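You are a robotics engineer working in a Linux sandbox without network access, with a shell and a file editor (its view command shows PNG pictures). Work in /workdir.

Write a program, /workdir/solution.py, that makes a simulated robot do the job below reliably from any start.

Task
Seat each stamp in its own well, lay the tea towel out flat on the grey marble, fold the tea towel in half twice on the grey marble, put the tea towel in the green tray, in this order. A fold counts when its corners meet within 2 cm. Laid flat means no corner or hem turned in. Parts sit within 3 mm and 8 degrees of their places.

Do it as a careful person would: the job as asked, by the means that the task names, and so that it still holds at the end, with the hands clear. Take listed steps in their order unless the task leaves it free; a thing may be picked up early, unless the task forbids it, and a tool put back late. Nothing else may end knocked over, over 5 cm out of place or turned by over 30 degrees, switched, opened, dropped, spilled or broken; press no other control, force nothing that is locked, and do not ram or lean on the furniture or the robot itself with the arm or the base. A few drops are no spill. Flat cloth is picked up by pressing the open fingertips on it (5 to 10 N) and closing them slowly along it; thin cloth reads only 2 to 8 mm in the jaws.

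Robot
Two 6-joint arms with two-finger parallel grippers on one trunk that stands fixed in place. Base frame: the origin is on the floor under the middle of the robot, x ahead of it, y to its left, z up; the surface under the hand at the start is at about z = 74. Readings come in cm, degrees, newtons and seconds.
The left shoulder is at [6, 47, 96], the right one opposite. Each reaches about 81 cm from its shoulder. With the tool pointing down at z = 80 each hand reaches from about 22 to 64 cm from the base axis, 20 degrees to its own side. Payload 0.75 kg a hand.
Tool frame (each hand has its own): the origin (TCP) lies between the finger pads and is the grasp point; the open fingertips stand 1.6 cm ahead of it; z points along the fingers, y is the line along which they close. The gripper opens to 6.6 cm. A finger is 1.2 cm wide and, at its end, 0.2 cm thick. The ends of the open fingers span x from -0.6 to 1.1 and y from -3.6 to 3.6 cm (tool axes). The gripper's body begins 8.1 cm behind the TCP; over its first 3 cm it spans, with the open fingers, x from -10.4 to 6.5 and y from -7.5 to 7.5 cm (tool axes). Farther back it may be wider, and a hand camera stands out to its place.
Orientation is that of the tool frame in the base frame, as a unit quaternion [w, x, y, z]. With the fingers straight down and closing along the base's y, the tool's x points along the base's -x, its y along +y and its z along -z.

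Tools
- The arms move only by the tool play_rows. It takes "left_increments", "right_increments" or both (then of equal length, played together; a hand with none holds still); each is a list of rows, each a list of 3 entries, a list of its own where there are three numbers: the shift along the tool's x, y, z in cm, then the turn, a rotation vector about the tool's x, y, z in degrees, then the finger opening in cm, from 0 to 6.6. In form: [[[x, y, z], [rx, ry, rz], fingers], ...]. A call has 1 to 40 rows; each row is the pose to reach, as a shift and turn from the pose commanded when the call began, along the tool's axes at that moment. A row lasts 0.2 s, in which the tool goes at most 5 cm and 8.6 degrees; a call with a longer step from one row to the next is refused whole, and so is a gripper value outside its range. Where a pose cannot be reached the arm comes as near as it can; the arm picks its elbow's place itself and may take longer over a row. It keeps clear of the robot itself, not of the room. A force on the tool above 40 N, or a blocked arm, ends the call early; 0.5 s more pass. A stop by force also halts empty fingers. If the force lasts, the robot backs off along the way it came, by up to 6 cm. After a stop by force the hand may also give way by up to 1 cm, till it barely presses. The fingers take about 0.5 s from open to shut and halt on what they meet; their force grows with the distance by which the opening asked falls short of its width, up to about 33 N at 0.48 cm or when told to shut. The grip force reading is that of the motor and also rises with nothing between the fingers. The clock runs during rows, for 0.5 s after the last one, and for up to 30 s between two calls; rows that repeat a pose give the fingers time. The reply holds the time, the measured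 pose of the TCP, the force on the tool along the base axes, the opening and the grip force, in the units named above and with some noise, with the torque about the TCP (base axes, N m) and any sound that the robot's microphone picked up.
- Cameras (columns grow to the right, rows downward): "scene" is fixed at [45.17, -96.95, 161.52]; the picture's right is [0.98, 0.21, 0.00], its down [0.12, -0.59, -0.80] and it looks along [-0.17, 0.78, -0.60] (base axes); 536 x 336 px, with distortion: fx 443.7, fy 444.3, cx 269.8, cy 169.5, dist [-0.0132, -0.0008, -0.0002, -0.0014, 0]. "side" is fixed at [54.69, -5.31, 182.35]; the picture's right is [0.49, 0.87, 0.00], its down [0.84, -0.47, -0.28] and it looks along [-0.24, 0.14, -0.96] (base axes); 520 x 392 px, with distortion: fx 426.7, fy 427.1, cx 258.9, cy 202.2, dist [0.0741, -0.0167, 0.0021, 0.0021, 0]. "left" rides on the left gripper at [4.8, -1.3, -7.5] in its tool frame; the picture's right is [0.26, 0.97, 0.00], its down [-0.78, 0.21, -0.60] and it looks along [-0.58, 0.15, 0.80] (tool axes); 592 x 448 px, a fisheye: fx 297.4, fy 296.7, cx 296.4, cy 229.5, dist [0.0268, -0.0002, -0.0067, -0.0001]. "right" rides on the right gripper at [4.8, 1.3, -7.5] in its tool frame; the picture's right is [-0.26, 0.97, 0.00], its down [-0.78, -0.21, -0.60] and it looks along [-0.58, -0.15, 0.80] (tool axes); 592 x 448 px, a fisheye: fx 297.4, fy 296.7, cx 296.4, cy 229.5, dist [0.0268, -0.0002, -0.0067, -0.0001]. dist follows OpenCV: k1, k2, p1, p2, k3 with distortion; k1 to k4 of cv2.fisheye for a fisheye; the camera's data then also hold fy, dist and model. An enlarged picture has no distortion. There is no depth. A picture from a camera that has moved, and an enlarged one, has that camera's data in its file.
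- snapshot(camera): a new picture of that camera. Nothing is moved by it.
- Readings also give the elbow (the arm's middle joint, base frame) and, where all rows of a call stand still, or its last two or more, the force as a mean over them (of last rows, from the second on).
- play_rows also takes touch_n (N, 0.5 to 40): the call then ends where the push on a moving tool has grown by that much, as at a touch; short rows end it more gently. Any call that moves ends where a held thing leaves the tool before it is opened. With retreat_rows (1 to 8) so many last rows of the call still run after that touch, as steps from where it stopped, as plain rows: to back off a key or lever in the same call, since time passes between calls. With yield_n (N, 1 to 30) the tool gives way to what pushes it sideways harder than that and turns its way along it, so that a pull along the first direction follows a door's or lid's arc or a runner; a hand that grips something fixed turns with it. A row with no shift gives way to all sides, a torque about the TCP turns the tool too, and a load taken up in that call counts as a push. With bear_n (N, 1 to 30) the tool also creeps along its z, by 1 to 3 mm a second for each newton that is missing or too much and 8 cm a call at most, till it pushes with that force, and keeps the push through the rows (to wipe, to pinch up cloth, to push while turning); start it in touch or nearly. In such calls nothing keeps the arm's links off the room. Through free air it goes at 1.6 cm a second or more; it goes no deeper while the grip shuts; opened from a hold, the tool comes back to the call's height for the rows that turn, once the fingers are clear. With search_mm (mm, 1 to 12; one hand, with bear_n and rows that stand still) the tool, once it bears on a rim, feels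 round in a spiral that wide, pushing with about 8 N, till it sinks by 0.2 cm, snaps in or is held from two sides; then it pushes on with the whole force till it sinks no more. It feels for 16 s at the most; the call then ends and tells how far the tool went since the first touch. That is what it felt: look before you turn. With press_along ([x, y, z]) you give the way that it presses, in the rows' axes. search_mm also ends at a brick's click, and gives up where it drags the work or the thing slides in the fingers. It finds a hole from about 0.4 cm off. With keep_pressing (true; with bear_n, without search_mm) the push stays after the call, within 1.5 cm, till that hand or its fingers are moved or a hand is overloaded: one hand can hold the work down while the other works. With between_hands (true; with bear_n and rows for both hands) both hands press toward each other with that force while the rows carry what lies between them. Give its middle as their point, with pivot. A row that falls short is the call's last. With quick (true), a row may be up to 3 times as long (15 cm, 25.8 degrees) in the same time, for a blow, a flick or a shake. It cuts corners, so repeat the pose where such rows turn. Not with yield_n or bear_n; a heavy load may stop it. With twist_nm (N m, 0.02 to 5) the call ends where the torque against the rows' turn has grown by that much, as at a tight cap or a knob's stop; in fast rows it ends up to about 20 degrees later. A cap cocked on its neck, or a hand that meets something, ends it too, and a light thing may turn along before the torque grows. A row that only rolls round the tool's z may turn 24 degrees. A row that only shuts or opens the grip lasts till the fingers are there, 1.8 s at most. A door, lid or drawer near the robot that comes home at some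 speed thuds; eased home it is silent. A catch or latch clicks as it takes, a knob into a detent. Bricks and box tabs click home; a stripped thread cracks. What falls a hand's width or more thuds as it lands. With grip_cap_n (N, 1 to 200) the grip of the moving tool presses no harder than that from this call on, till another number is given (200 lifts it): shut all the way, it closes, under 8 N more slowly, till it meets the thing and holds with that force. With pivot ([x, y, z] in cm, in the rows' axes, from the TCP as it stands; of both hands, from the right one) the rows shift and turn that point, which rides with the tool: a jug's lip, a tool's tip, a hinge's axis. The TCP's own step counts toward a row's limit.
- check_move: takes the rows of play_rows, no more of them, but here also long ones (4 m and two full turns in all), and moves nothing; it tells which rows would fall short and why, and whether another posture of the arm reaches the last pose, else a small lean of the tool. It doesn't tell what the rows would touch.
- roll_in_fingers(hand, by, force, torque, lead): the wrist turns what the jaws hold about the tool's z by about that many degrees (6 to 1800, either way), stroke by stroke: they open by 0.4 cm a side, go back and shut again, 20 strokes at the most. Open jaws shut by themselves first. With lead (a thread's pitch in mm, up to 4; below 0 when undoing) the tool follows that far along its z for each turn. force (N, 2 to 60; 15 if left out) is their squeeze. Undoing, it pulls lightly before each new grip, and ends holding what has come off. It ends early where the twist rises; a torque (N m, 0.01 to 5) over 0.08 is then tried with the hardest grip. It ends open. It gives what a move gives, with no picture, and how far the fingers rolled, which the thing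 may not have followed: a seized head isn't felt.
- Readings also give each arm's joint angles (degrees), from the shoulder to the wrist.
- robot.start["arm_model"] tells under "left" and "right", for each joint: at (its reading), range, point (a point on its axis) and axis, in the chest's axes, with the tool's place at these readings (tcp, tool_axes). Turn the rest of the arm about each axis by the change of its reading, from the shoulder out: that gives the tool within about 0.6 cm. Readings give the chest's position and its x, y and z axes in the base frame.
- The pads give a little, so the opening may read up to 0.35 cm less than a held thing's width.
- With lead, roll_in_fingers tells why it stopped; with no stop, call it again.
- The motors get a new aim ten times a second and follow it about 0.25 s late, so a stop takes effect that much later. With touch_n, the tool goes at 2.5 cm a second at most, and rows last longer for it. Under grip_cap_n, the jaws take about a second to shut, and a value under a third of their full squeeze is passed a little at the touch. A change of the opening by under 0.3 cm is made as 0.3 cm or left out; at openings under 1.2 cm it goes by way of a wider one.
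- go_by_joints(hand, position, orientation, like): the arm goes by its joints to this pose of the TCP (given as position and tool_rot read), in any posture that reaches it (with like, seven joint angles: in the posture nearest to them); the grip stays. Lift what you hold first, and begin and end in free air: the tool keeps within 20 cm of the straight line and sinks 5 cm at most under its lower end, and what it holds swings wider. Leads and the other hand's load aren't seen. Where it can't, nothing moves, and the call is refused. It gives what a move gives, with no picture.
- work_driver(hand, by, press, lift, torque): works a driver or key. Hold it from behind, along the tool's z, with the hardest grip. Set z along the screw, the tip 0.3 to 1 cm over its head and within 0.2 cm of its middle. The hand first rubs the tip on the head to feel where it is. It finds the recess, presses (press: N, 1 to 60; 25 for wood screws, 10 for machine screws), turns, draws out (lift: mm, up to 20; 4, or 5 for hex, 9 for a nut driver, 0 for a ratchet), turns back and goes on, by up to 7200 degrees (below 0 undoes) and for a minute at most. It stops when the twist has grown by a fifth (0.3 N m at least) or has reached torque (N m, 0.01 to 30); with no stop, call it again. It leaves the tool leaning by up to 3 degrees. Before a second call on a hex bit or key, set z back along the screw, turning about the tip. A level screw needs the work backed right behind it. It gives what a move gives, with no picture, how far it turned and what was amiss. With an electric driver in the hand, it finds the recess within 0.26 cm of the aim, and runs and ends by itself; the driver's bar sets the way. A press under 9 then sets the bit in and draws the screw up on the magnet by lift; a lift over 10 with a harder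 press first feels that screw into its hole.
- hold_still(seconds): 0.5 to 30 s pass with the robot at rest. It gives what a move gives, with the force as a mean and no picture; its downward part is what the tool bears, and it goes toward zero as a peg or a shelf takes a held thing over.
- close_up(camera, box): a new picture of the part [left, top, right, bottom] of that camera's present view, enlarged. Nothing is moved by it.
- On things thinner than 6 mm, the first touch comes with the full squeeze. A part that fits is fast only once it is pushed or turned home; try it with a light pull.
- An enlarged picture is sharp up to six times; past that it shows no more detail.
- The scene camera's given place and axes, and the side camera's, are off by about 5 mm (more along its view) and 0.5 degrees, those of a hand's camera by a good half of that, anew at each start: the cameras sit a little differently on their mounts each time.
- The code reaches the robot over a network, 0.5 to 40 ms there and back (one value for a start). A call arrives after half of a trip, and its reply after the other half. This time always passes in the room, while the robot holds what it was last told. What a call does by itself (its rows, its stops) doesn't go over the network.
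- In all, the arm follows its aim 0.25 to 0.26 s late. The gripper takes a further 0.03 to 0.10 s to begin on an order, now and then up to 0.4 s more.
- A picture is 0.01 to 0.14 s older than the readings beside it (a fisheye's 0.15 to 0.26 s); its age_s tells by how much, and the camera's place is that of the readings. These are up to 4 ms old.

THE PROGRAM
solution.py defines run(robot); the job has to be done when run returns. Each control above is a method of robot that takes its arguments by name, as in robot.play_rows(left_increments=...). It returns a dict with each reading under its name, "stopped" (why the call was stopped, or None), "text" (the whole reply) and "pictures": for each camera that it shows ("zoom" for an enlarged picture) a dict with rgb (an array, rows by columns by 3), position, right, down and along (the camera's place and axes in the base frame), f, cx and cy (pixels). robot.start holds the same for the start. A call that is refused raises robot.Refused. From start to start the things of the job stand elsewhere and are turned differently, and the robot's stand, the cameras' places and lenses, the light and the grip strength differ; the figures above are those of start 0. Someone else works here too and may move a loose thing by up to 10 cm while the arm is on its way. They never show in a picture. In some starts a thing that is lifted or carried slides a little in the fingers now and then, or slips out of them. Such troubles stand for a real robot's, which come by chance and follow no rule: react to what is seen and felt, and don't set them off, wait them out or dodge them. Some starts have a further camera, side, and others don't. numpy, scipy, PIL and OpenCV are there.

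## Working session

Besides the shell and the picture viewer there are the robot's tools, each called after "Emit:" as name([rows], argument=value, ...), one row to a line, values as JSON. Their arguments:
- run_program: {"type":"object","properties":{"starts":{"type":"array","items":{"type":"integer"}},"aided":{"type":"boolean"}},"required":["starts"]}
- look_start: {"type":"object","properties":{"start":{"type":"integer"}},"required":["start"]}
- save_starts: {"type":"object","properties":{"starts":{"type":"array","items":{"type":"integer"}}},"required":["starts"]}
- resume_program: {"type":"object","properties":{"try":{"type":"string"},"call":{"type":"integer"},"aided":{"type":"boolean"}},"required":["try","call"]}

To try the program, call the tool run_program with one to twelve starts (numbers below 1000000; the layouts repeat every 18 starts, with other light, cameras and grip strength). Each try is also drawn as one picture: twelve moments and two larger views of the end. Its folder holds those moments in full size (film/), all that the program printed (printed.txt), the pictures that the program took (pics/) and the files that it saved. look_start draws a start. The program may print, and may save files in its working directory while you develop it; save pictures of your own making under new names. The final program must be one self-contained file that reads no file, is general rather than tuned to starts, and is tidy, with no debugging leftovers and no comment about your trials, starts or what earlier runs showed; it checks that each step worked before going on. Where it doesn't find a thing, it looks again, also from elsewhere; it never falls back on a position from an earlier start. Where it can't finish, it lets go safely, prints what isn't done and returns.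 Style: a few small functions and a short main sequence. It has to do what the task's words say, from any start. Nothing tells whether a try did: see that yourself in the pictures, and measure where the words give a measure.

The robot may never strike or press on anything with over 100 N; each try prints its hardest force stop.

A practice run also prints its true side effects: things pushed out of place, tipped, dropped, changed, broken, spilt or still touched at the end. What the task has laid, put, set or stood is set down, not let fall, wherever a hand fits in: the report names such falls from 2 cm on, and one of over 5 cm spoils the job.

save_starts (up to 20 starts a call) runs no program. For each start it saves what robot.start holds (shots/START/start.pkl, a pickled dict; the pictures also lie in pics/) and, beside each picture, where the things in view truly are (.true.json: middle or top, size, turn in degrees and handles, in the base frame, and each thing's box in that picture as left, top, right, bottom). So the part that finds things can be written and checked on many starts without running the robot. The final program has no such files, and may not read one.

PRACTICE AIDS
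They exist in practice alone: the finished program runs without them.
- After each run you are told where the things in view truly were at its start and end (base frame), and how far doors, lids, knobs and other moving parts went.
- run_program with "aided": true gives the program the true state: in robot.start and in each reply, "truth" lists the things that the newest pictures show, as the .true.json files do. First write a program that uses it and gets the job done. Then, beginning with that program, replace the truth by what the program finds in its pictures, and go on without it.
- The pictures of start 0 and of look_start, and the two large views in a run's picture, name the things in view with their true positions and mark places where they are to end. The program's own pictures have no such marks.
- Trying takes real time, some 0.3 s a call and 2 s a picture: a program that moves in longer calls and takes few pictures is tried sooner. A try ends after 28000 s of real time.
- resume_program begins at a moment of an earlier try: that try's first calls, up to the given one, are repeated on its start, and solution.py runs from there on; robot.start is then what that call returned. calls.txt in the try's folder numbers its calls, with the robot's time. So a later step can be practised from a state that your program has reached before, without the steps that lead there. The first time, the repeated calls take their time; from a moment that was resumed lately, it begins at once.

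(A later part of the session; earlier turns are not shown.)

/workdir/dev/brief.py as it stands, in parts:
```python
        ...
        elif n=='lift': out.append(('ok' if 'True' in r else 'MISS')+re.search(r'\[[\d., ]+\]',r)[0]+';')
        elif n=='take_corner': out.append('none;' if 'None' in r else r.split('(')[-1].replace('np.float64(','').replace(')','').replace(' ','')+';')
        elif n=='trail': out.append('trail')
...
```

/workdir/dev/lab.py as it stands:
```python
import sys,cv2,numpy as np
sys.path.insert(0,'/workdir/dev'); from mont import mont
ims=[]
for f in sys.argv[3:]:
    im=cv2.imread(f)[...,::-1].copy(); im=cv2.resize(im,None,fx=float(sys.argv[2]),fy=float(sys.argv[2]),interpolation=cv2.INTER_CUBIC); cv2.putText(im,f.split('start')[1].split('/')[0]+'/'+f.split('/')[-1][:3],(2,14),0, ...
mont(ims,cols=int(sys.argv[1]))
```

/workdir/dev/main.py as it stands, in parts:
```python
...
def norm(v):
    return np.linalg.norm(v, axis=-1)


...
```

```bash
cd /workdir; python3 dev/lab.py 4 0.5 $(for s in 119 114 123 122; do ls runs/082_start$s/dbg/*ridgeright.jpg runs/082_start$s/dbg/*ridgeleft.jpg  runs/082_start$s/dbg/*_hang.jpg; ls runs/082_start$s/dbg/*see_folded.jpg | tail -1; done); python3 -c "
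from PIL import Image; print(Image.open('/tmp/a.png').size)"
```

```text
(1184, 1184)
```

View /tmp/a.png

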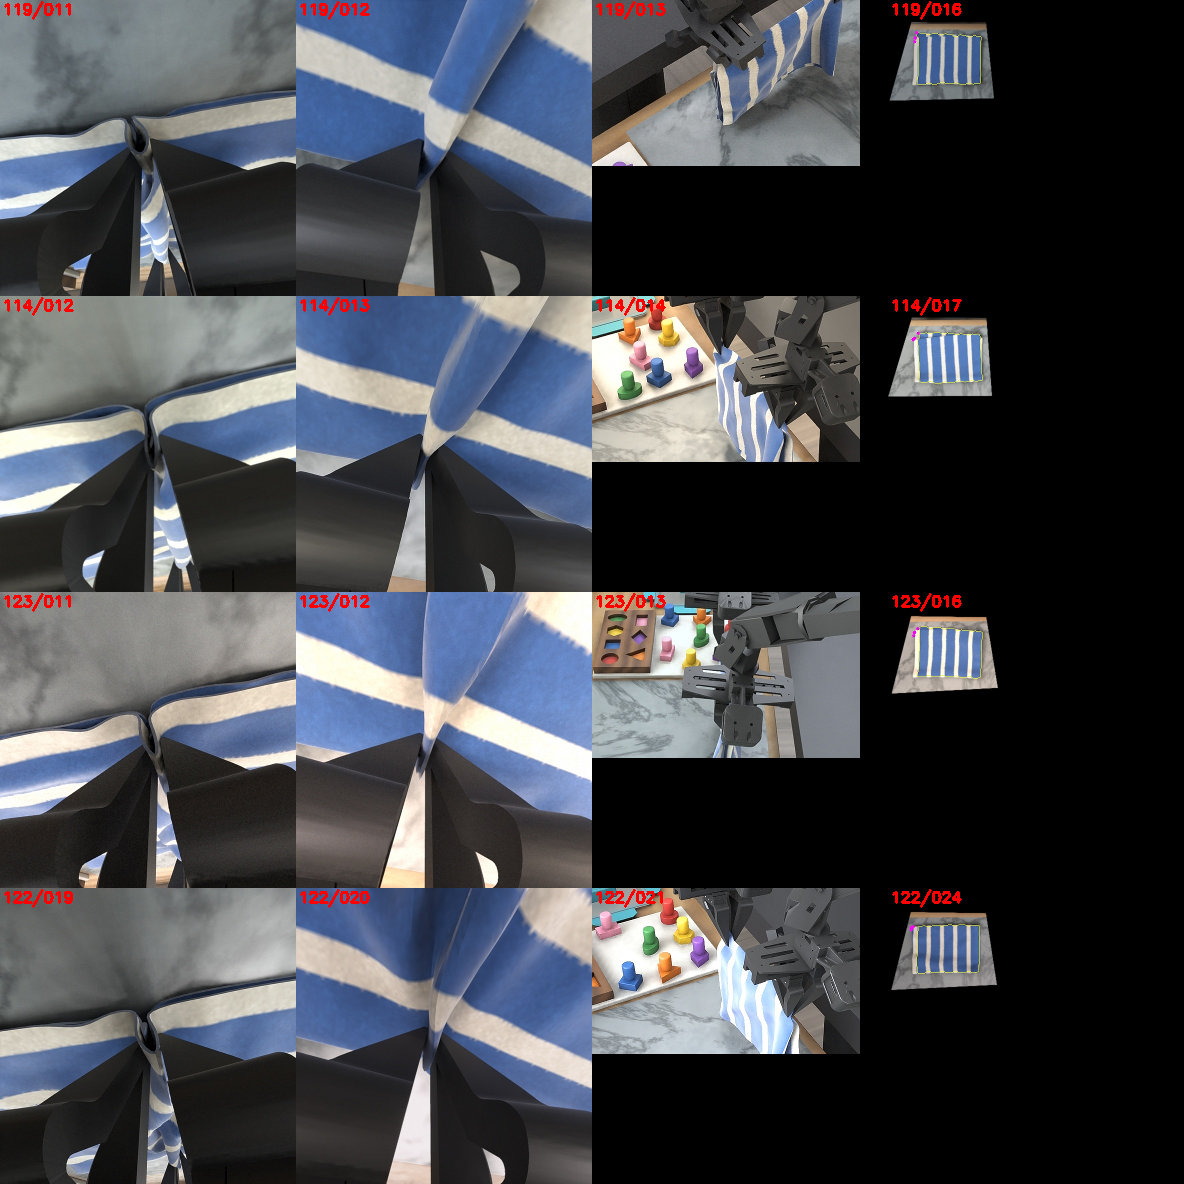

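```bash
cd /workdir; cat > dev/f2stage.py <<'E'
import sys,re,ast,numpy as np
np.set_printoptions(precision=1,suppress=True,linewidth=200,floatmode='fixed',sign='+')
def cs(l):
    m=re.findall(r'\[\[.*?\]\]',l); return np.array(ast.literal_eval(m[-1]))
def v(s): return np.array([float(x) for x in s.split()])
for d in sys.argv[1:]:
    T=open(d+'/log.txt').read()
    if 'CHECKPOINT half' not in T: continue
    force=re.search(r'FORCE \[(\d+)',T); L=T.split('CHECKPOINT half')[1].split('\n')
    g=lambda k:[l for l in L if k in l]
    try:
        hv=g('hover')[-1]; pr=g('pressed')[-1]; rg=g(' ridge')[-1]; pin=g('pinch right')[-1]; pl=g('pinch left')[-1]; fin=cs(g('see_folded')[0])
    except IndexError: continue
    spot=v(re.search(r'spot \[(.*?)\]',pin)[1]); miss=v(re.search(r'miss \[(.*?)\]',pin)[1]); spl=v(re.search(r'spot \[(.*?)\]',pl)[1])
    h0=v(re.search(r'right \[(.*?)\]',hv)[1]); p0=v(re.search(r'right \[(.*?)\]',pr)[1])
    D=lambda c,p:np.linalg.norm(c[:,:2]-p[:2],axis=1)
    H,P,R=D(cs(hv),spot+h0[:2]),D(cs(pr),spot+p0[:2]),D(cs(rg),spot+miss[:2])
    print(d[5:],'F',force and force[1],'gap',re.search(r'gap (\S+)',pin)[1],re.search(r'gap (\S+)',pl)[1],'roll',re.search(r'roll (\S+)',pin)[1],'line',round(np.degrees(np.arctan2(*(spl-spot)[::-1])),1),'hem',round(np.degrees(np.arctan2(*(cs(hv)[3]-cs(hv)[0])[1::-1]))-90,1),'inset',round(spot[0]-cs(hv)[[0,3],0].mean(),1))
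    s=f'   hover {H} press {P-H} close {R-P}'
    st=g('stage')
    if st:
        t=np.array(ast.literal_eval(re.search(r'tips (\[ \[.*?\]\])',st[1])[1]))[1]; G=np.linalg.norm(cs(st[1])-t,axis=1)
        t=np.array(ast.literal_eval(re.search(r'tips (\[ \[.*?\]\])',st[3])[1]))[1]; F=np.linalg.norm(cs(st[3])-t,axis=1)
        s+=f' hang {G-R} lay {F-G} = {F}'
    print(s,'x',fin[3,0]-fin[:,0],'y',fin[:,1]-fin[3,1])
E
python3 -W ignore dev/f2stage.py runs/082_start* runs/080_start*
```

```text
082_start113 F 16 gap 0.36 0.48 roll 0.37 line -0.6 hem -180.9 inset 0.4
   hover [+15.9 +14.3 +17.2 +15.2] press [-0.3 -0.2 +0.1 +0.1] close [-2.8 -2.7 -2.7 -2.7] hang [+0.1 +0.7 +1.1 +0.6] lay [-0.2 -0.7 -0.5 -1.8] = [+12.6 +11.4 +15.2 +11.3] x [+1.2 -0.2 +3.8 +0.0] y [-0.5 -1.1 +1.9 +0.0]
082_start114 F 10 gap 0.45 0.32 roll 0.14 line 2.5 hem 1.1 inset 1.4
   hover [+16.7 +16.4 +15.0 +14.6] press [-0.1 +0.0 -0.3 -0.3] close [-2.8 -2.5 -3.1 -3.1] hang [-1.9 +0.2 -0.5 +0.0] lay [-0.3 -1.0 +0.0 -0.1] = [+11.5 +13.1 +11.1 +11.1] x [+0.5 +2.2 +0.1 +0.0] y [+0.4 +1.6 -0.1 +0.0]
082_start115 F 16 gap 0.66 0.82 roll 0.57 line -0.3 hem -0.6 inset 0.8
   hover [+15.4 +16.2 +15.0 +15.6] press [+0.0 +0.1 -0.5 -0.6] close [-2.4 -2.4 -2.7 -2.6] hang [-0.1 +0.3 -0.1 -0.1] lay [-1.0 -0.2 -0.2 -0.7] = [+12.0 +14.1 +11.5 +11.6] x [+0.1 +2.2 -0.5 +0.0] y [+1.3 +1.3 -2.1 +0.0]
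082_start117 F 10 gap 0.85 0.4 roll 0.4 line 0.3 hem 0.2 inset 1.6
   hover [+16.3 +16.3 +15.7 +15.0] press [-0.1 -0.2 -0.4 -0.3] close [-2.7 -2.7 -2.6 -2.5] hang [-0.3 -0.1 +0.9 -0.4] lay [-1.6 -0.9 -1.1 -0.8] = [+11.5 +12.4 +12.6 +10.9] x [+0.5 +1.6 +1.8 +0.0] y [+0.2 +0.8 +1.1 +0.0]
082_start119 F 16 gap 0.62 0.62 roll 0.38 line 3.4 hem 2.4 inset 1.2
   hover [+16.1 +15.9 +15.8 +15.2] press [-0.2 -0.1 -0.4 -0.4] close [-2.5 -2.5 -2.1 -2.3] hang [-0.5 -0.2 +1.1 +0.4] lay [-1.4 -0.4 -0.1 -0.0] = [+11.5 +12.7 +14.3 +12.9] x [-1.3 -0.1 +1.6 +0.0] y [-0.2 +0.0 +0.5 +0.0]
082_start120 F 10 gap 0.37 0.34 roll 0.14 line 1.9 hem 1.7 inset 2.1
   hover [+15.7 +15.9 +15.9 +15.4] press [-0.1 -0.1 -0.3 -0.3] close [-3.0 -3.1 -2.2 -2.1] hang [+0.6 +0.6 +0.1 -0.0] lay [-1.0 -0.0 -0.3 -0.0] = [+12.1 +13.3 +13.2 +12.9] x [-1.0 +0.4 +0.2 +0.0] y [-0.2 +0.1 -0.5 +0.0]
082_start122 F 16 gap 0.59 0.33 roll 0.28 line 0.0 hem -1.1 inset 1.4
   hover [+16.4 +16.3 +15.3 +14.7] press [-0.1 -0.0 -0.4 -0.4] close [-2.8 -2.8 -2.3 -2.1] hang [-0.4 -0.6 -0.1 -0.1] lay [-1.5 -0.8 -0.3 +0.1] = [+11.6 +12.1 +12.2 +12.3] x [-1.0 -0.3 -0.2 +0.0] y [-0.7 -0.5 -0.7 +0.0]
082_start123 F 10 gap 0.36 0.34 roll 0.12 line 3.1 hem 2.6 inset 0.8
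   hover [+16.4 +16.0 +15.6 +14.8] press [-0.1 -0.0 -0.3 -0.3] close [-3.0 -2.7 -2.4 -2.2] hang [-0.4 -0.2 +1.4 +0.6] lay [-2.0 -1.2 -1.2 -0.9] = [+10.9 +11.9 +13.1 +12.0] x [-1.2 -0.3 +1.1 +0.0] y [-0.4 -0.2 +1.0 +0.0]
082_start134 F 10 gap 0.36 0.41 roll 0.45 line 0.3 hem -0.2 inset 1.9
   hover [+16.1 +14.8 +14.1 +14.7] press [+0.1 +0.1 -0.5 -0.4] close [-2.3 -2.3 -2.0 -2.3] hang [+0.0 +0.5 +2.8 -0.1] lay [-1.1 -0.7 -0.4 -0.4] = [+12.8 +12.5 +14.0 +11.5] x [+1.3 +1.1 +2.7 +0.0] y [+0.8 +0.6 +1.4 +0.0]
082_start46 F 16 gap 0.38 0.7 roll 3.4 line 1.2 hem -178.0 inset 1.9
   hover [+15.2  +8.3 +17.0 +16.4] press [-0.5 -0.5 -0.1 -0.1] close [-2.1 -1.6 -3.3 -3.4] hang [+0.4 +6.2 -1.2 -0.9] lay [+0.3 +0.4 -0.5 -1.5] = [+13.3 +12.8 +11.8 +10.6] x [+2.1 +1.9 +1.1 +0.0] y [-0.3 +1.2 -0.1 +0.0]
```

```bash
cd /workdir; cat > dev/skew.py <<'E'
import sys,re,ast,numpy as np
def cs(l):
    m=re.search(r'\[\[.*?\]\]',l); return m and np.array(ast.literal_eval(m[0]))
def mx(c): return np.linalg.norm(c[:,None]-c,axis=-1).max()
U=lambda v:v/np.linalg.norm(v)
for d in sys.argv[1:]:
    L=open(d+'/log.txt').read().split('\n'); flats=[]; rounds=0; yaw=None
    for l in L:
        c=cs(l)
        if c is None: continue
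        if '] survey' in l:
            rounds+=1
            if np.linalg.norm(c[0]-c[1])>41 and np.linalg.norm(c[2]-c[3])>41 and np.linalg.norm(c[0]-c[2])>50 and np.linalg.norm(c[1]-c[3])>50: flats.append(c)
        if '] see_folded' in l and mx(c)>20 and flats:
            flat=flats[-1]; face=np.sign(np.cross(flat[1,:2]-flat[0,:2],flat[2,:2]-flat[1,:2])); hem=np.sign(flat[0,1]-flat[1,1])
            sk=[]
            for f in flats:
                a=(f[0]-f[1]+f[3]-f[2])[:2]; a*=np.sign(a[1]); b=(f[0]-f[3]+f[1]-f[2])[:2]; b*=np.sign(b[0]); sk.append(round(np.degrees(np.arcsin(U(a)@U(b))),1))
            w=c[0,:2]-c[3,:2]+c[1,:2]-c[2,:2]; rightward=abs(w[0])>abs(w[1])
            top=[0,3] if (hem>0) else [1,2]; bot=[1,2] if hem>0 else [0,3]
            w=U(w); w*=np.sign(w[0] if rightward else w[1]); u=np.array([-w[1],w[0]])
            k=np.argsort(c[top,:2]@w); top=[top[i] for i in k]; bot=[bot[i] for i in k]; D=(c[bot]-c[top])[:,:2]
            print(d[5:],f"f{face:+.0f} h{hem:+.0f} {'R' if rightward else 'O'} surveys {rounds} skew {sk} turn {np.degrees(np.arctan2(b[1],b[0])):+.1f} e {D[0]@u:+.1f} {D[1]@u:+.1f} s {D[0]@w:+.1f} {D[1]@w:+.1f} sides",np.linalg.norm(flat-np.roll(flat,-1,0),axis=1).round(1),'z',(flat[:,2]-74.1).round(1))
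            break
E
python3 -W ignore dev/skew.py runs/07[6-9]_start* runs/08[0-2]_start* 2>&1 | sed 's/np.float64//g'
```

```text
076_start57 f+1 h+1 O surveys 4 skew [(-2.2), (-2.2)] turn +2.0 e -0.5 +0.2 s -0.0 +0.6 sides [43.5 29.9 43.7 30.8] z [0.6 0.  1.  0. ]
076_start59 f+1 h+1 O surveys 4 skew [(-1.0), (-1.8)] turn +2.0 e -0.6 -0.2 s -0.3 +0.5 sides [43.  30.9 43.5 30.7] z [0. 0. 0. 0.]
076_start61 f+1 h+1 O surveys 4 skew [(-0.9), (-1.2)] turn +2.6 e -0.7 -0.1 s +0.0 -0.1 sides [42.7 29.6 43.6 30.7] z [0.5 0.  0.5 0. ]
076_start63 f-1 h-1 O surveys 5 skew [(-1.1), (-0.2)] turn +1.8 e -1.4 -0.5 s -1.1 -1.0 sides [42.9 31.2 43.7 28.5] z [1.9 0.3 0.  0.7]
076_start66 f-1 h-1 O surveys 5 skew [(0.2), (0.6)] turn +1.7 e -0.2 -0.3 s -0.8 +0.4 sides [43.  30.6 44.  30. ] z [0.3 0.6 0.1 0.1]
077_start75 f+1 h+1 O surveys 4 skew [(-1.5), (-1.8)] turn +2.7 e -0.2 -0.0 s -0.0 +0.9 sides [43.3 30.8 43.8 30.5] z [0.8 0.1 0.  0.1]
077_start76 f+1 h+1 O surveys 4 skew [(-0.3), (-0.8)] turn +5.5 e -0.3 +0.1 s -0.1 +0.4 sides [43.6 30.3 43.6 30.2] z [1.  0.2 0.1 0. ]
077_start78 f+1 h+1 O surveys 4 skew [(-1.7), (-2.1)] turn +1.7 e -0.8 -0.0 s -0.3 +0.3 sides [42.9 30.7 43.7 31. ] z [0. 0. 0. 0.]
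077_start81 f-1 h+1 O surveys 5 skew [(0.6), (0.7)] turn +4.8 e -2.4 -0.1 s -1.8 -1.6 sides [43.5 30.2 42.6 30.7] z [1.  1.3 0.2 0. ]
077_start82 f-1 h+1 O surveys 5 skew [(1.0), (0.9)] turn +6.3 e -1.3 -0.3 s -2.0 -2.1 sides [44.  30.2 43.2 30.1] z [1.1 0.  0.1 0. ]
077_start86 f+1 h+1 O surveys 4 skew [(-1.0), (-1.7)] turn +2.8 e -1.3 +0.2 s -0.5 -0.6 sides [42.6 30.7 43.6 30.8] z [0.1 0.  0.  0. ]
077_start89 f+1 h+1 R surveys 4 skew [(-0.7), (-1.8)] turn +3.3 e -1.2 -0.3 s -0.7 -0.2 sides [42.9 30.7 43.6 30.8] z [0.  0.  0.3 0. ]
079_start46 f+1 h+1 O surveys 3 skew [(-0.4)] turn +3.4 e -0.4 -0.4 s -0.4 +0.9 sides [43.1 31.5 44.3 30.1] z [0.3 0.3 0.  0. ]
079_start48 f+1 h+1 O surveys 3 skew [(-1.4)] turn +0.7 e +0.1 -0.4 s +0.7 +1.6 sides [43.3 30.6 44.4 30.7] z [0.6 0.  0.1 0. ]
079_start49 f-1 h-1 O surveys 4 skew [(0.1)] turn +2.4 e -0.5 +0.3 s -0.6 -0.8 sides [43.7 31.  44.1 29.9] z [0.  0.4 0.  0. ]
079_start51 f-1 h+1 O surveys 4 skew [(-0.6)] turn +1.0 e -1.1 -0.0 s -0.9 -0.1 sides [44.1 30.7 43.8 30.6] z [0.6 0.  0.  0.2]
079_start91 f+1 h+1 R surveys 3 skew [(-2.2)] turn -0.1 e -2.8 -1.2 s +5.5 +0.7 sides [43.6 30.1 44.3 30.6] z [0.8 0.4 0.2 0. ]
079_start93 f+1 h+1 O surveys 4 skew [(-1.6), (-1.7)] turn +0.8 e -0.3 -0.0 s +0.1 +0.8 sides [43.3 30.8 43.8 30.7] z [0.8 0.  0.6 0. ]
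079_start95 f+1 h+1 O surveys 3 skew [(-1.0)] turn -0.2 e -0.7 -0.2 s +0.2 +0.8 sides [42.5 30.8 44.3 30.8] z [0.  0.  0.5 0. ]
079_start97 f+1 h+1 O surveys 3 skew [(-0.2)] turn +2.0 e -0.3 +0.0 s -0.3 +0.6 sides [42.2 31.2 44.3 30.5] z [0.8 0.  0.6 0. ]
080_start109 f+1 h+1 R surveys 3 skew [(-1.0)] turn +1.7 e -0.1 -0.1 s +0.4 +0.8 sides [43.3 30.6 44.4 30.5] z [0.  0.1 0.4 0. ]
080_start111 f+1 h+1 O surveys 6 skew [(-2.6), (-3.0), (-1.8), (-1.7)] turn +2.5 e -2.1 +0.5 s -1.4 -0.4 sides [43.5 29.4 44.2 30.4] z [0.  0.2 0.1 0. ]
080_start112 f+1 h+1 O surveys 8 skew [(-3.5)] turn +1.4 e -0.2 +2.0 s -0.1 +2.3 sides [43.2 30.5 42.2 27.6] z [0.  0.1 0.9 1.2]
080_start114 f+1 h+1 O surveys 5 skew [(-0.8), (-1.1), (-1.4)] turn +1.1 e +0.2 +0.1 s +0.1 +0.8 sides [43.3 30.  44.  30.9] z [0.  0.1 0.  0. ]
080_start115 f-1 h+1 O surveys 5 skew [(0.9), (0.4)] turn +1.2 e -1.8 -5.6 s -1.1 -3.1 sides [44.  28.3 43.3 31.3] z [0.4 0.  0.  0. ]
080_start117 f+1 h+1 O surveys 7 skew [(-0.2), (-0.6)] turn +0.6 e -0.2 -0.1 s -0.0 +0.7 sides [43.7 30.5 44.1 31.1] z [0. 0. 0. 0.]
080_start118 f+1 h+1 O surveys 5 skew [(-2.0), (-2.2), (-2.2)] turn -1.2 e -0.6 -0.2 s -0.4 +0.6 sides [43.3 29.5 44.  30.5] z [0.1 1.  0.  0. ]
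080_start119 f+1 h+1 O surveys 3 skew [(-0.8)] turn +1.7 e -0.2 +0.2 s -0.1 +0.5 sides [42.9 30.4 44.2 30.8] z [0.5 0.1 0.  0. ]
Traceback (most recent call last):
  File "/workdir/dev/skew.py", line 7, in <module>
    L=open(d+'/log.txt').read().split('\n'); flats=[]; rounds=0; yaw=None
      ~~~~^^^^^^^^^^^^^^
FileNotFoundError: [Errno 2] No such file or directory: 'runs/081_start119/log.txt'
```

```bash
cd /workdir; python3 -W ignore dev/uv.py runs/076_start* runs/077_start* runs/079_start* runs/080_start* | cut -c1-140; cat dev/f2pred.py | head -40; python3 -W ignore dev/f2pred.py runs/079_start* runs/080_start* 2>&1 | cut -c1-200
```

```text
076/57 f+1 h+1 OS e -0.5 +0.2 s -0.0 +0.6 z 0.8/1.2 0.0/0.3 | F2 d +2.0 +1.5 m -1.2 h +2.4 e' -1.7 -0.8 MAX 4.8/4.8 | tray d +1.7 +1.7 m -1.
076/59 f+1 h+1 OS e -0.6 -0.2 s -0.3 +0.5 z 0.7/0.4 0.0/0.1 | F2 d -8.9 +1.1 m -9.6 h -1.6 e' -12.1 -5.2 MAX 16.9/16.9 | tray d +5.5 +11.7 m
076/61 f+1 h+1 OS e -0.7 -0.1 s +0.0 -0.1 z 1.2/1.4 0.0/0.5 | F2 d +0.8 +0.2 m +1.6 h -1.8 e' -0.7 -0.2 MAX 3.0/3.1 | tray d +0.8 +0.3 m +1.
076/63 f-1 h-1 OS e -1.4 -0.5 s -1.1 -1.0 z 0.0/0.3 0.0/0.0 | F2 d +3.6 -0.1 m +0.6 h -1.1 e' -1.9 -1.2 MAX 4.1/4.1 | tray d +3.7 +0.7 m +1.
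076/66 f-1 h-1 OS e -0.2 -0.3 s -0.8 +0.4 z 0.4/0.7 0.0/0.2 | F2 d +2.1 +1.7 m -0.3 h +0.4 e' -0.6 -1.5 MAX 2.7/2.7 | tray d +1.4 +1.8 m +0.
077/75 f+1 h+1 OS e -0.2 -0.0 s -0.0 +0.9 z 0.8/1.2 0.0/0.4 (again) | F2 d +1.1 +1.4 m -0.1 h -0.4 e' -0.9 -1.1 MAX 1.8/2.0 | tray d +0.7 +1
077/76 f+1 h+1 OS e -0.3 +0.1 s -0.1 +0.4 z 1.0/1.1 0.0/0.3 (again) | F2 d +1.3 +0.6 m +0.8 h -0.7 e' -1.2 -0.1 MAX 2.2/2.3 | tray d +1.1 +0
077/78 f+1 h+1 OS e -0.8 -0.0 s -0.3 +0.3 z 0.6/0.1 0.1/0.2 | F2 d +1.3 +0.5 m -0.8 h +1.5 e' -0.5 +0.1 MAX 2.4/2.4 | tray d +1.2 +0.7 m -0.
077/81 f-1 h+1 OS e -2.4 -0.1 s -1.8 -1.6 z 0.5/0.0 0.0/0.7 | F2 d +3.9 -1.6 m -1.4 h +1.2 e' -1.7 +0.3 MAX 4.7/4.9 | tray d +3.6 -1.5 m -0.
077/82 f-1 h+1 OS e -1.3 -0.3 s -2.0 -2.1 z 0.7/0.0 0.0/0.7 | F2 d +3.9 -1.7 m -0.3 h -0.7 e' -1.8 -0.3 MAX 4.3/4.3 | tray d +3.6 -1.6 m +0.
077/86 f+1 h+1 OS e -1.3 +0.2 s -0.5 -0.6 z 1.3/0.5 0.3/0.4 | F2 d +1.8 +0.1 m -0.2 h -0.6 e' -1.5 +0.3 MAX 2.3/2.3 | tray d +1.5 +0.2 m +0.
077/89 f+1 h+1 RS e -1.2 -0.3 s -0.7 -0.2 z 0.0/0.0 0.0/0.1 | F2 d +0.6 +1.7 m +1.5 h -2.0 e' -0.3 -1.8 MAX 4.0/4.0 | tray d +0.4 +2.0 m +1.
079/46 f+1 h+1 O  e -0.4 -0.4 s -0.4 +0.9 z 0.0/0.1 0.0/0.1 | F2 d +1.6 +1.4 m -1.5 h +1.4 e' -0.7 -0.7 MAX 3.7/3.7 | tray d +1.3 +1.5 m -0.
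079/48 f+1 h+1 O  e +0.1 -0.4 s +0.7 +1.6 z 0.7/0.7 0.0/0.1
079/49 f-1 h-1 O  e -0.5 +0.3 s -0.6 -0.8 z 0.6/0.0 0.0/0.0 | F2 d +1.6 +0.6 m +0.4 h -0.5 e' -0.7 -0.7 MAX 1.9/2.1 | tray d +1.2 +0.8 m +0.
079/51 f-1 h+1 O  e -1.1 -0.0 s -0.9 -0.1 z 0.3/0.4 0.1/0.8 | F2 d +1.6 +0.0 m -1.0 h -0.9 e' -1.3 -0.7 MAX 2.1/2.1 | tray d +1.6 +0.5 m -0.
079/91 f+1 h+1 R  e -2.8 -1.2 s +5.5 +0.7 z 0.5/0.6 0.0/0.0 | F2 d +2.0 +0.0 m +0.3 h -2.0 e' -1.2 -2.2 MAX 3.9/4.0 | tray d +0.7 +0.0 m +0.
079/92 f+1 h+1 R  e -0.3 -1.4 s +0.2 +0.5 z 0.0/0.0 0.5/0.3 | F2 d +2.0 -0.8 m +1.2 h -3.4 e' -1.9 -0.7 MAX 5.0/5.0 | tray d +1.4 -1.2 m -0.
079/93 f+1 h+1 OS e -0.3 -0.0 s +0.1 +0.8 z 1.5/2.4 0.0/0.2 | F2 d +0.6 +1.4 m -1.1 h +0.9 e' -0.4 -0.7 MAX 2.5/2.5 | tray d +0.4 +1.5 m -0.
079/95 f+1 h+1 O  e -0.7 -0.2 s +0.2 +0.8 z 0.0/0.0 0.0/0.3
079/97 f+1 h+1 O  e -0.3 +0.0 s -0.3 +0.6 z 0.0/0.7 0.0/0.2 | F2 d +3.2 +0.7 m +1.2 h -1.2 e' -2.0 +0.0 MAX 3.9/3.9 | tray d +3.1 +0.7 m +1.
080/109 f+1 h+1 R  e -0.1 -0.1 s +0.4 +0.8 z 0.2/0.3 0.0/0.3 | F2 d +1.8 -0.3 m +0.1 h -1.5 e' -0.6 -0.1 MAX 2.2/2.2 | tray d +1.0 -0.1 m +0
080/111 f+1 h+1 OS e -2.1 +0.5 s -1.4 -0.4 z 0.9/0.0 0.1/0.1 | F2 d +2.3 -1.4 m +0.6 h -1.1 e' -2.8 +0.6 MAX 3.7/3.7 | tray d +2.2 -0.8 m +1
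080/112 f+1 h+1 OS e -0.2 +2.0 s -0.1 +2.3 z 0.8/0.7 0.0/1.9 | F2 d +0.9 +2.7 m +0.9 h +0.9 e' -0.4 +2.1 MAX 3.4/3.9 | tray d +0.3 +2.8 m +2
080/114 f+1 h+1 OS e +0.2 +0.1 s +0.1 +0.8 z 0.3/0.4 0.0/0.2 | F2 d +0.9 +3.0 m -1.9 h +1.0 e' -0.2 -1.7 MAX 4.3/4.3 | tray d +0.4 +3.3 m -1
080/115 f-1 h+1 O  e -1.8 -5.6 s -1.1 -3.1 z 0.5/0.0 1.6/0.1 | F2 d +3.2 -1.8 m -0.8 h -0.5 e' -3.3 -0.8 MAX 4.6/4.6 | tray d +3.4 -1.4 m -0
080/117 f+1 h+1 OS e -0.2 -0.1 s -0.0 +0.7 z 0.0/0.1 0.2/0.2 | F2 d +0.7 +0.1 m +1.0 h -0.9 e' -0.3 +0.2 MAX 1.7/1.7 | tray d +0.5 +0.6 m +1
080/118 f+1 h+1 OS e -0.6 -0.2 s -0.4 +0.6 z 0.0/0.5 0.0/0.1 | F2 d +0.5 +1.3 m -0.0 h -0.3 e' -0.7 -0.6 MAX 1.4/1.5 | tray d +0.3 +1.4 m +0
080/119 f+1 h+1 O  e -0.2 +0.2 s -0.1 +0.5 z 0.5/0.4 0.3/0.4 | F2 d +2.7 +1.2 m -0.8 h +0.2 e' -1.6 -0.6 MAX 3.1/3.2 | tray d +2.3 +1.5 m -0
"""fold 2: corners against the pinched line after the lift, and what came of it"""
import sys,re,ast,glob,pickle,numpy as np
sys.path.insert(0,'/workdir/dev'); from main import *
np.set_printoptions(precision=1,suppress=True,sign='+',floatmode='fixed')
def cs(l):
    m=re.search(r'\[\[.*?\]\]',l); return m and np.array(ast.literal_eval(m[0]))
def arr(s): return np.array([float(x) for x in s.split()])
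for d in sys.argv[1:]:
    txt=open(d+'/log.txt').read()
    if 'CHECKPOINT packet' not in txt: continue
    L=txt.split('\n'); SF=[(i,cs(l)) for i,l in enumerate(L) if '] see_folded' in l]
    (i0,H),(i1,P)=SF[-2:]
    sp={}; coll=any('meet the other' in l for l in L[i0:i1])
    for l in L[i0:i1]:
        m=re.search(r'pinch (left|right) spot \[(.*?)\] miss \[(.*?)\]',l)
        if m: sp[m[1]]=arr(m[2]),arr(m[3])[:2]
        if '] lift' in l: Q=cs(l)
    A,B=H[:2,:2].mean(0),H[2:,:2].mean(0); R=abs((A-B)[0])>abs((A-B)[1])
    bot,top=([0,1],[3,2]) if (A[0]>B[0] if R else A[1]<B[1]) else ([3,2],[0,1])
    t=unit(H[top,:2].mean(0)-H[bot,:2].mean(0)); hems,crest=('left','right') if R else ('right','left')
    a,b=sum(sp[hems]),sum(sp[crest]); up=unit(b-a); n=way(bearing(up)+90); n*=np.sign(n@t)
    lb,lt=-(Q[bot,:2]-a)@n,(Q[top,:2]-a)@n; hb,ht=-(Q[bot,:2]-a)@up,-(Q[top,:2]-a)@up
    v=np.array([0,1. if R else -1.]); D=P[bot,:2].mean(0)-P[top,:2].mean(0)
    print(d[5:].replace('_start','/'),'R' if R else 'O','X' if coll else ' ','draw bot',(Q-H)[bot,:2]@t,'top',-(Q-H)[top,:2]@t,'along',-(Q-H)[bot,:2]@up,-(Q-H)[top,:2]@up,f"pred m {(lb-lt).mean():+.1f} h {(hb-ht).mean():+.1f} | m {-D[0]:+.1f} h {D@v:+.1f} | res {-D[0]-(lb-lt).mean():+.1f} {D@v-(hb-ht).mean():+.1f}")
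079/46 O   draw bot [+3.1 +3.0] top [+1.8 +2.0] along [+0.7 +0.4] [-1.1 -1.0] pred m -0.4 h +0.9 | m -1.5 h +1.4 | res -1.1 +0.5
079/49 O X draw bot [+2.9 +3.2] top [+2.2 +4.0] along [-0.0 +0.0] [-0.5 +0.5] pred m +1.5 h -1.5 | m +0.4 h -0.5 | res -1.1 +1.0
079/51 O   draw bot [+4.4 +3.5] top [+2.1 +2.0] along [+0.5 +0.4] [-0.4 -0.5] pred m -0.7 h +0.7 | m -1.0 h -0.9 | res -0.3 -1.6
079/91 R   draw bot [+2.6 +2.2] top [+3.4 +2.9] along [+0.0 -0.1] [+0.5 +0.0] pred m +4.6 h -1.4 | m +0.3 h -2.0 | res -4.3 -0.6
079/92 R   draw bot [+3.7 +2.6] top [+3.6 +3.4] along [+0.4 +0.2] [+0.5 +0.2] pred m +0.7 h -1.7 | m +1.2 h -3.4 | res +0.5 -1.7
079/93 O   draw bot [+4.1 +3.6] top [+2.2 +2.3] along [+0.8 +0.4] [-0.2 -0.2] pred m -0.5 h +0.4 | m -1.1 h +0.9 | res -0.5 +0.4
079/97 O X draw bot [+3.8 +3.1] top [+2.9 +3.0] along [+0.2 -0.2] [-0.1 -0.0] pred m +1.7 h -1.8 | m +1.2 h -1.2 | res -0.5 +0.6
080/109 R   draw bot [+2.1 +1.9] top [+3.0 +2.8] along [+0.1 -0.1] [-0.2 -0.2] pred m +1.5 h -0.6 | m +0.1 h -1.6 | res -1.3 -1.0
080/111 O   draw bot [+3.1 +3.2] top [+2.4 +2.7] along [+0.7 +0.7] [-1.4 -1.2] pred m +3.0 h -1.1 | m +0.6 h -1.1 | res -2.5 -0.0
080/112 O   draw bot [+4.1 +4.0] top [+3.0 +2.8] along [+1.5 +1.5] [-1.0 -0.9] pred m +2.4 h +0.3 | m +0.9 h +0.9 | res -1.5 +0.5
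080/114 O   draw bot [+3.4 +3.5] top [+1.7 +1.9] along [+0.7 +0.8] [-1.2 -1.2] pred m +0.7 h -0.3 | m -1.9 h +1.0 | res -2.5 +1.3
080/115 O   draw bot [+4.1 +4.0] top [+2.3 +2.4] along [+0.7 +0.8] [-1.0 -0.9] pred m +1.7 h +1.0 | m -0.8 h -0.5 | res -2.5 -1.5
080/117 O   draw bot [+4.0 +4.0] top [+2.5 +2.3] along [+0.8 +0.7] [-0.9 -0.9] pred m +1.2 h -1.5 | m +1.0 h -0.9 | res -0.2 +0.7
080/118 O   draw bot [+3.8 +4.0] top [+2.8 +2.1] along [+0.9 +0.9] [-0.9 -1.1] pred m +1.1 h -0.7 | m -0.0 h -0.3 | res -1.1 +0.4
080/119 O   draw bot [+3.7 +3.5] top [+1.8 +1.8] along [+1.2 +0.9] [-1.2 -1.2] pred m +1.0 h -0.3 | m -0.9 h +0.2 | res -1.9 +0.5
```

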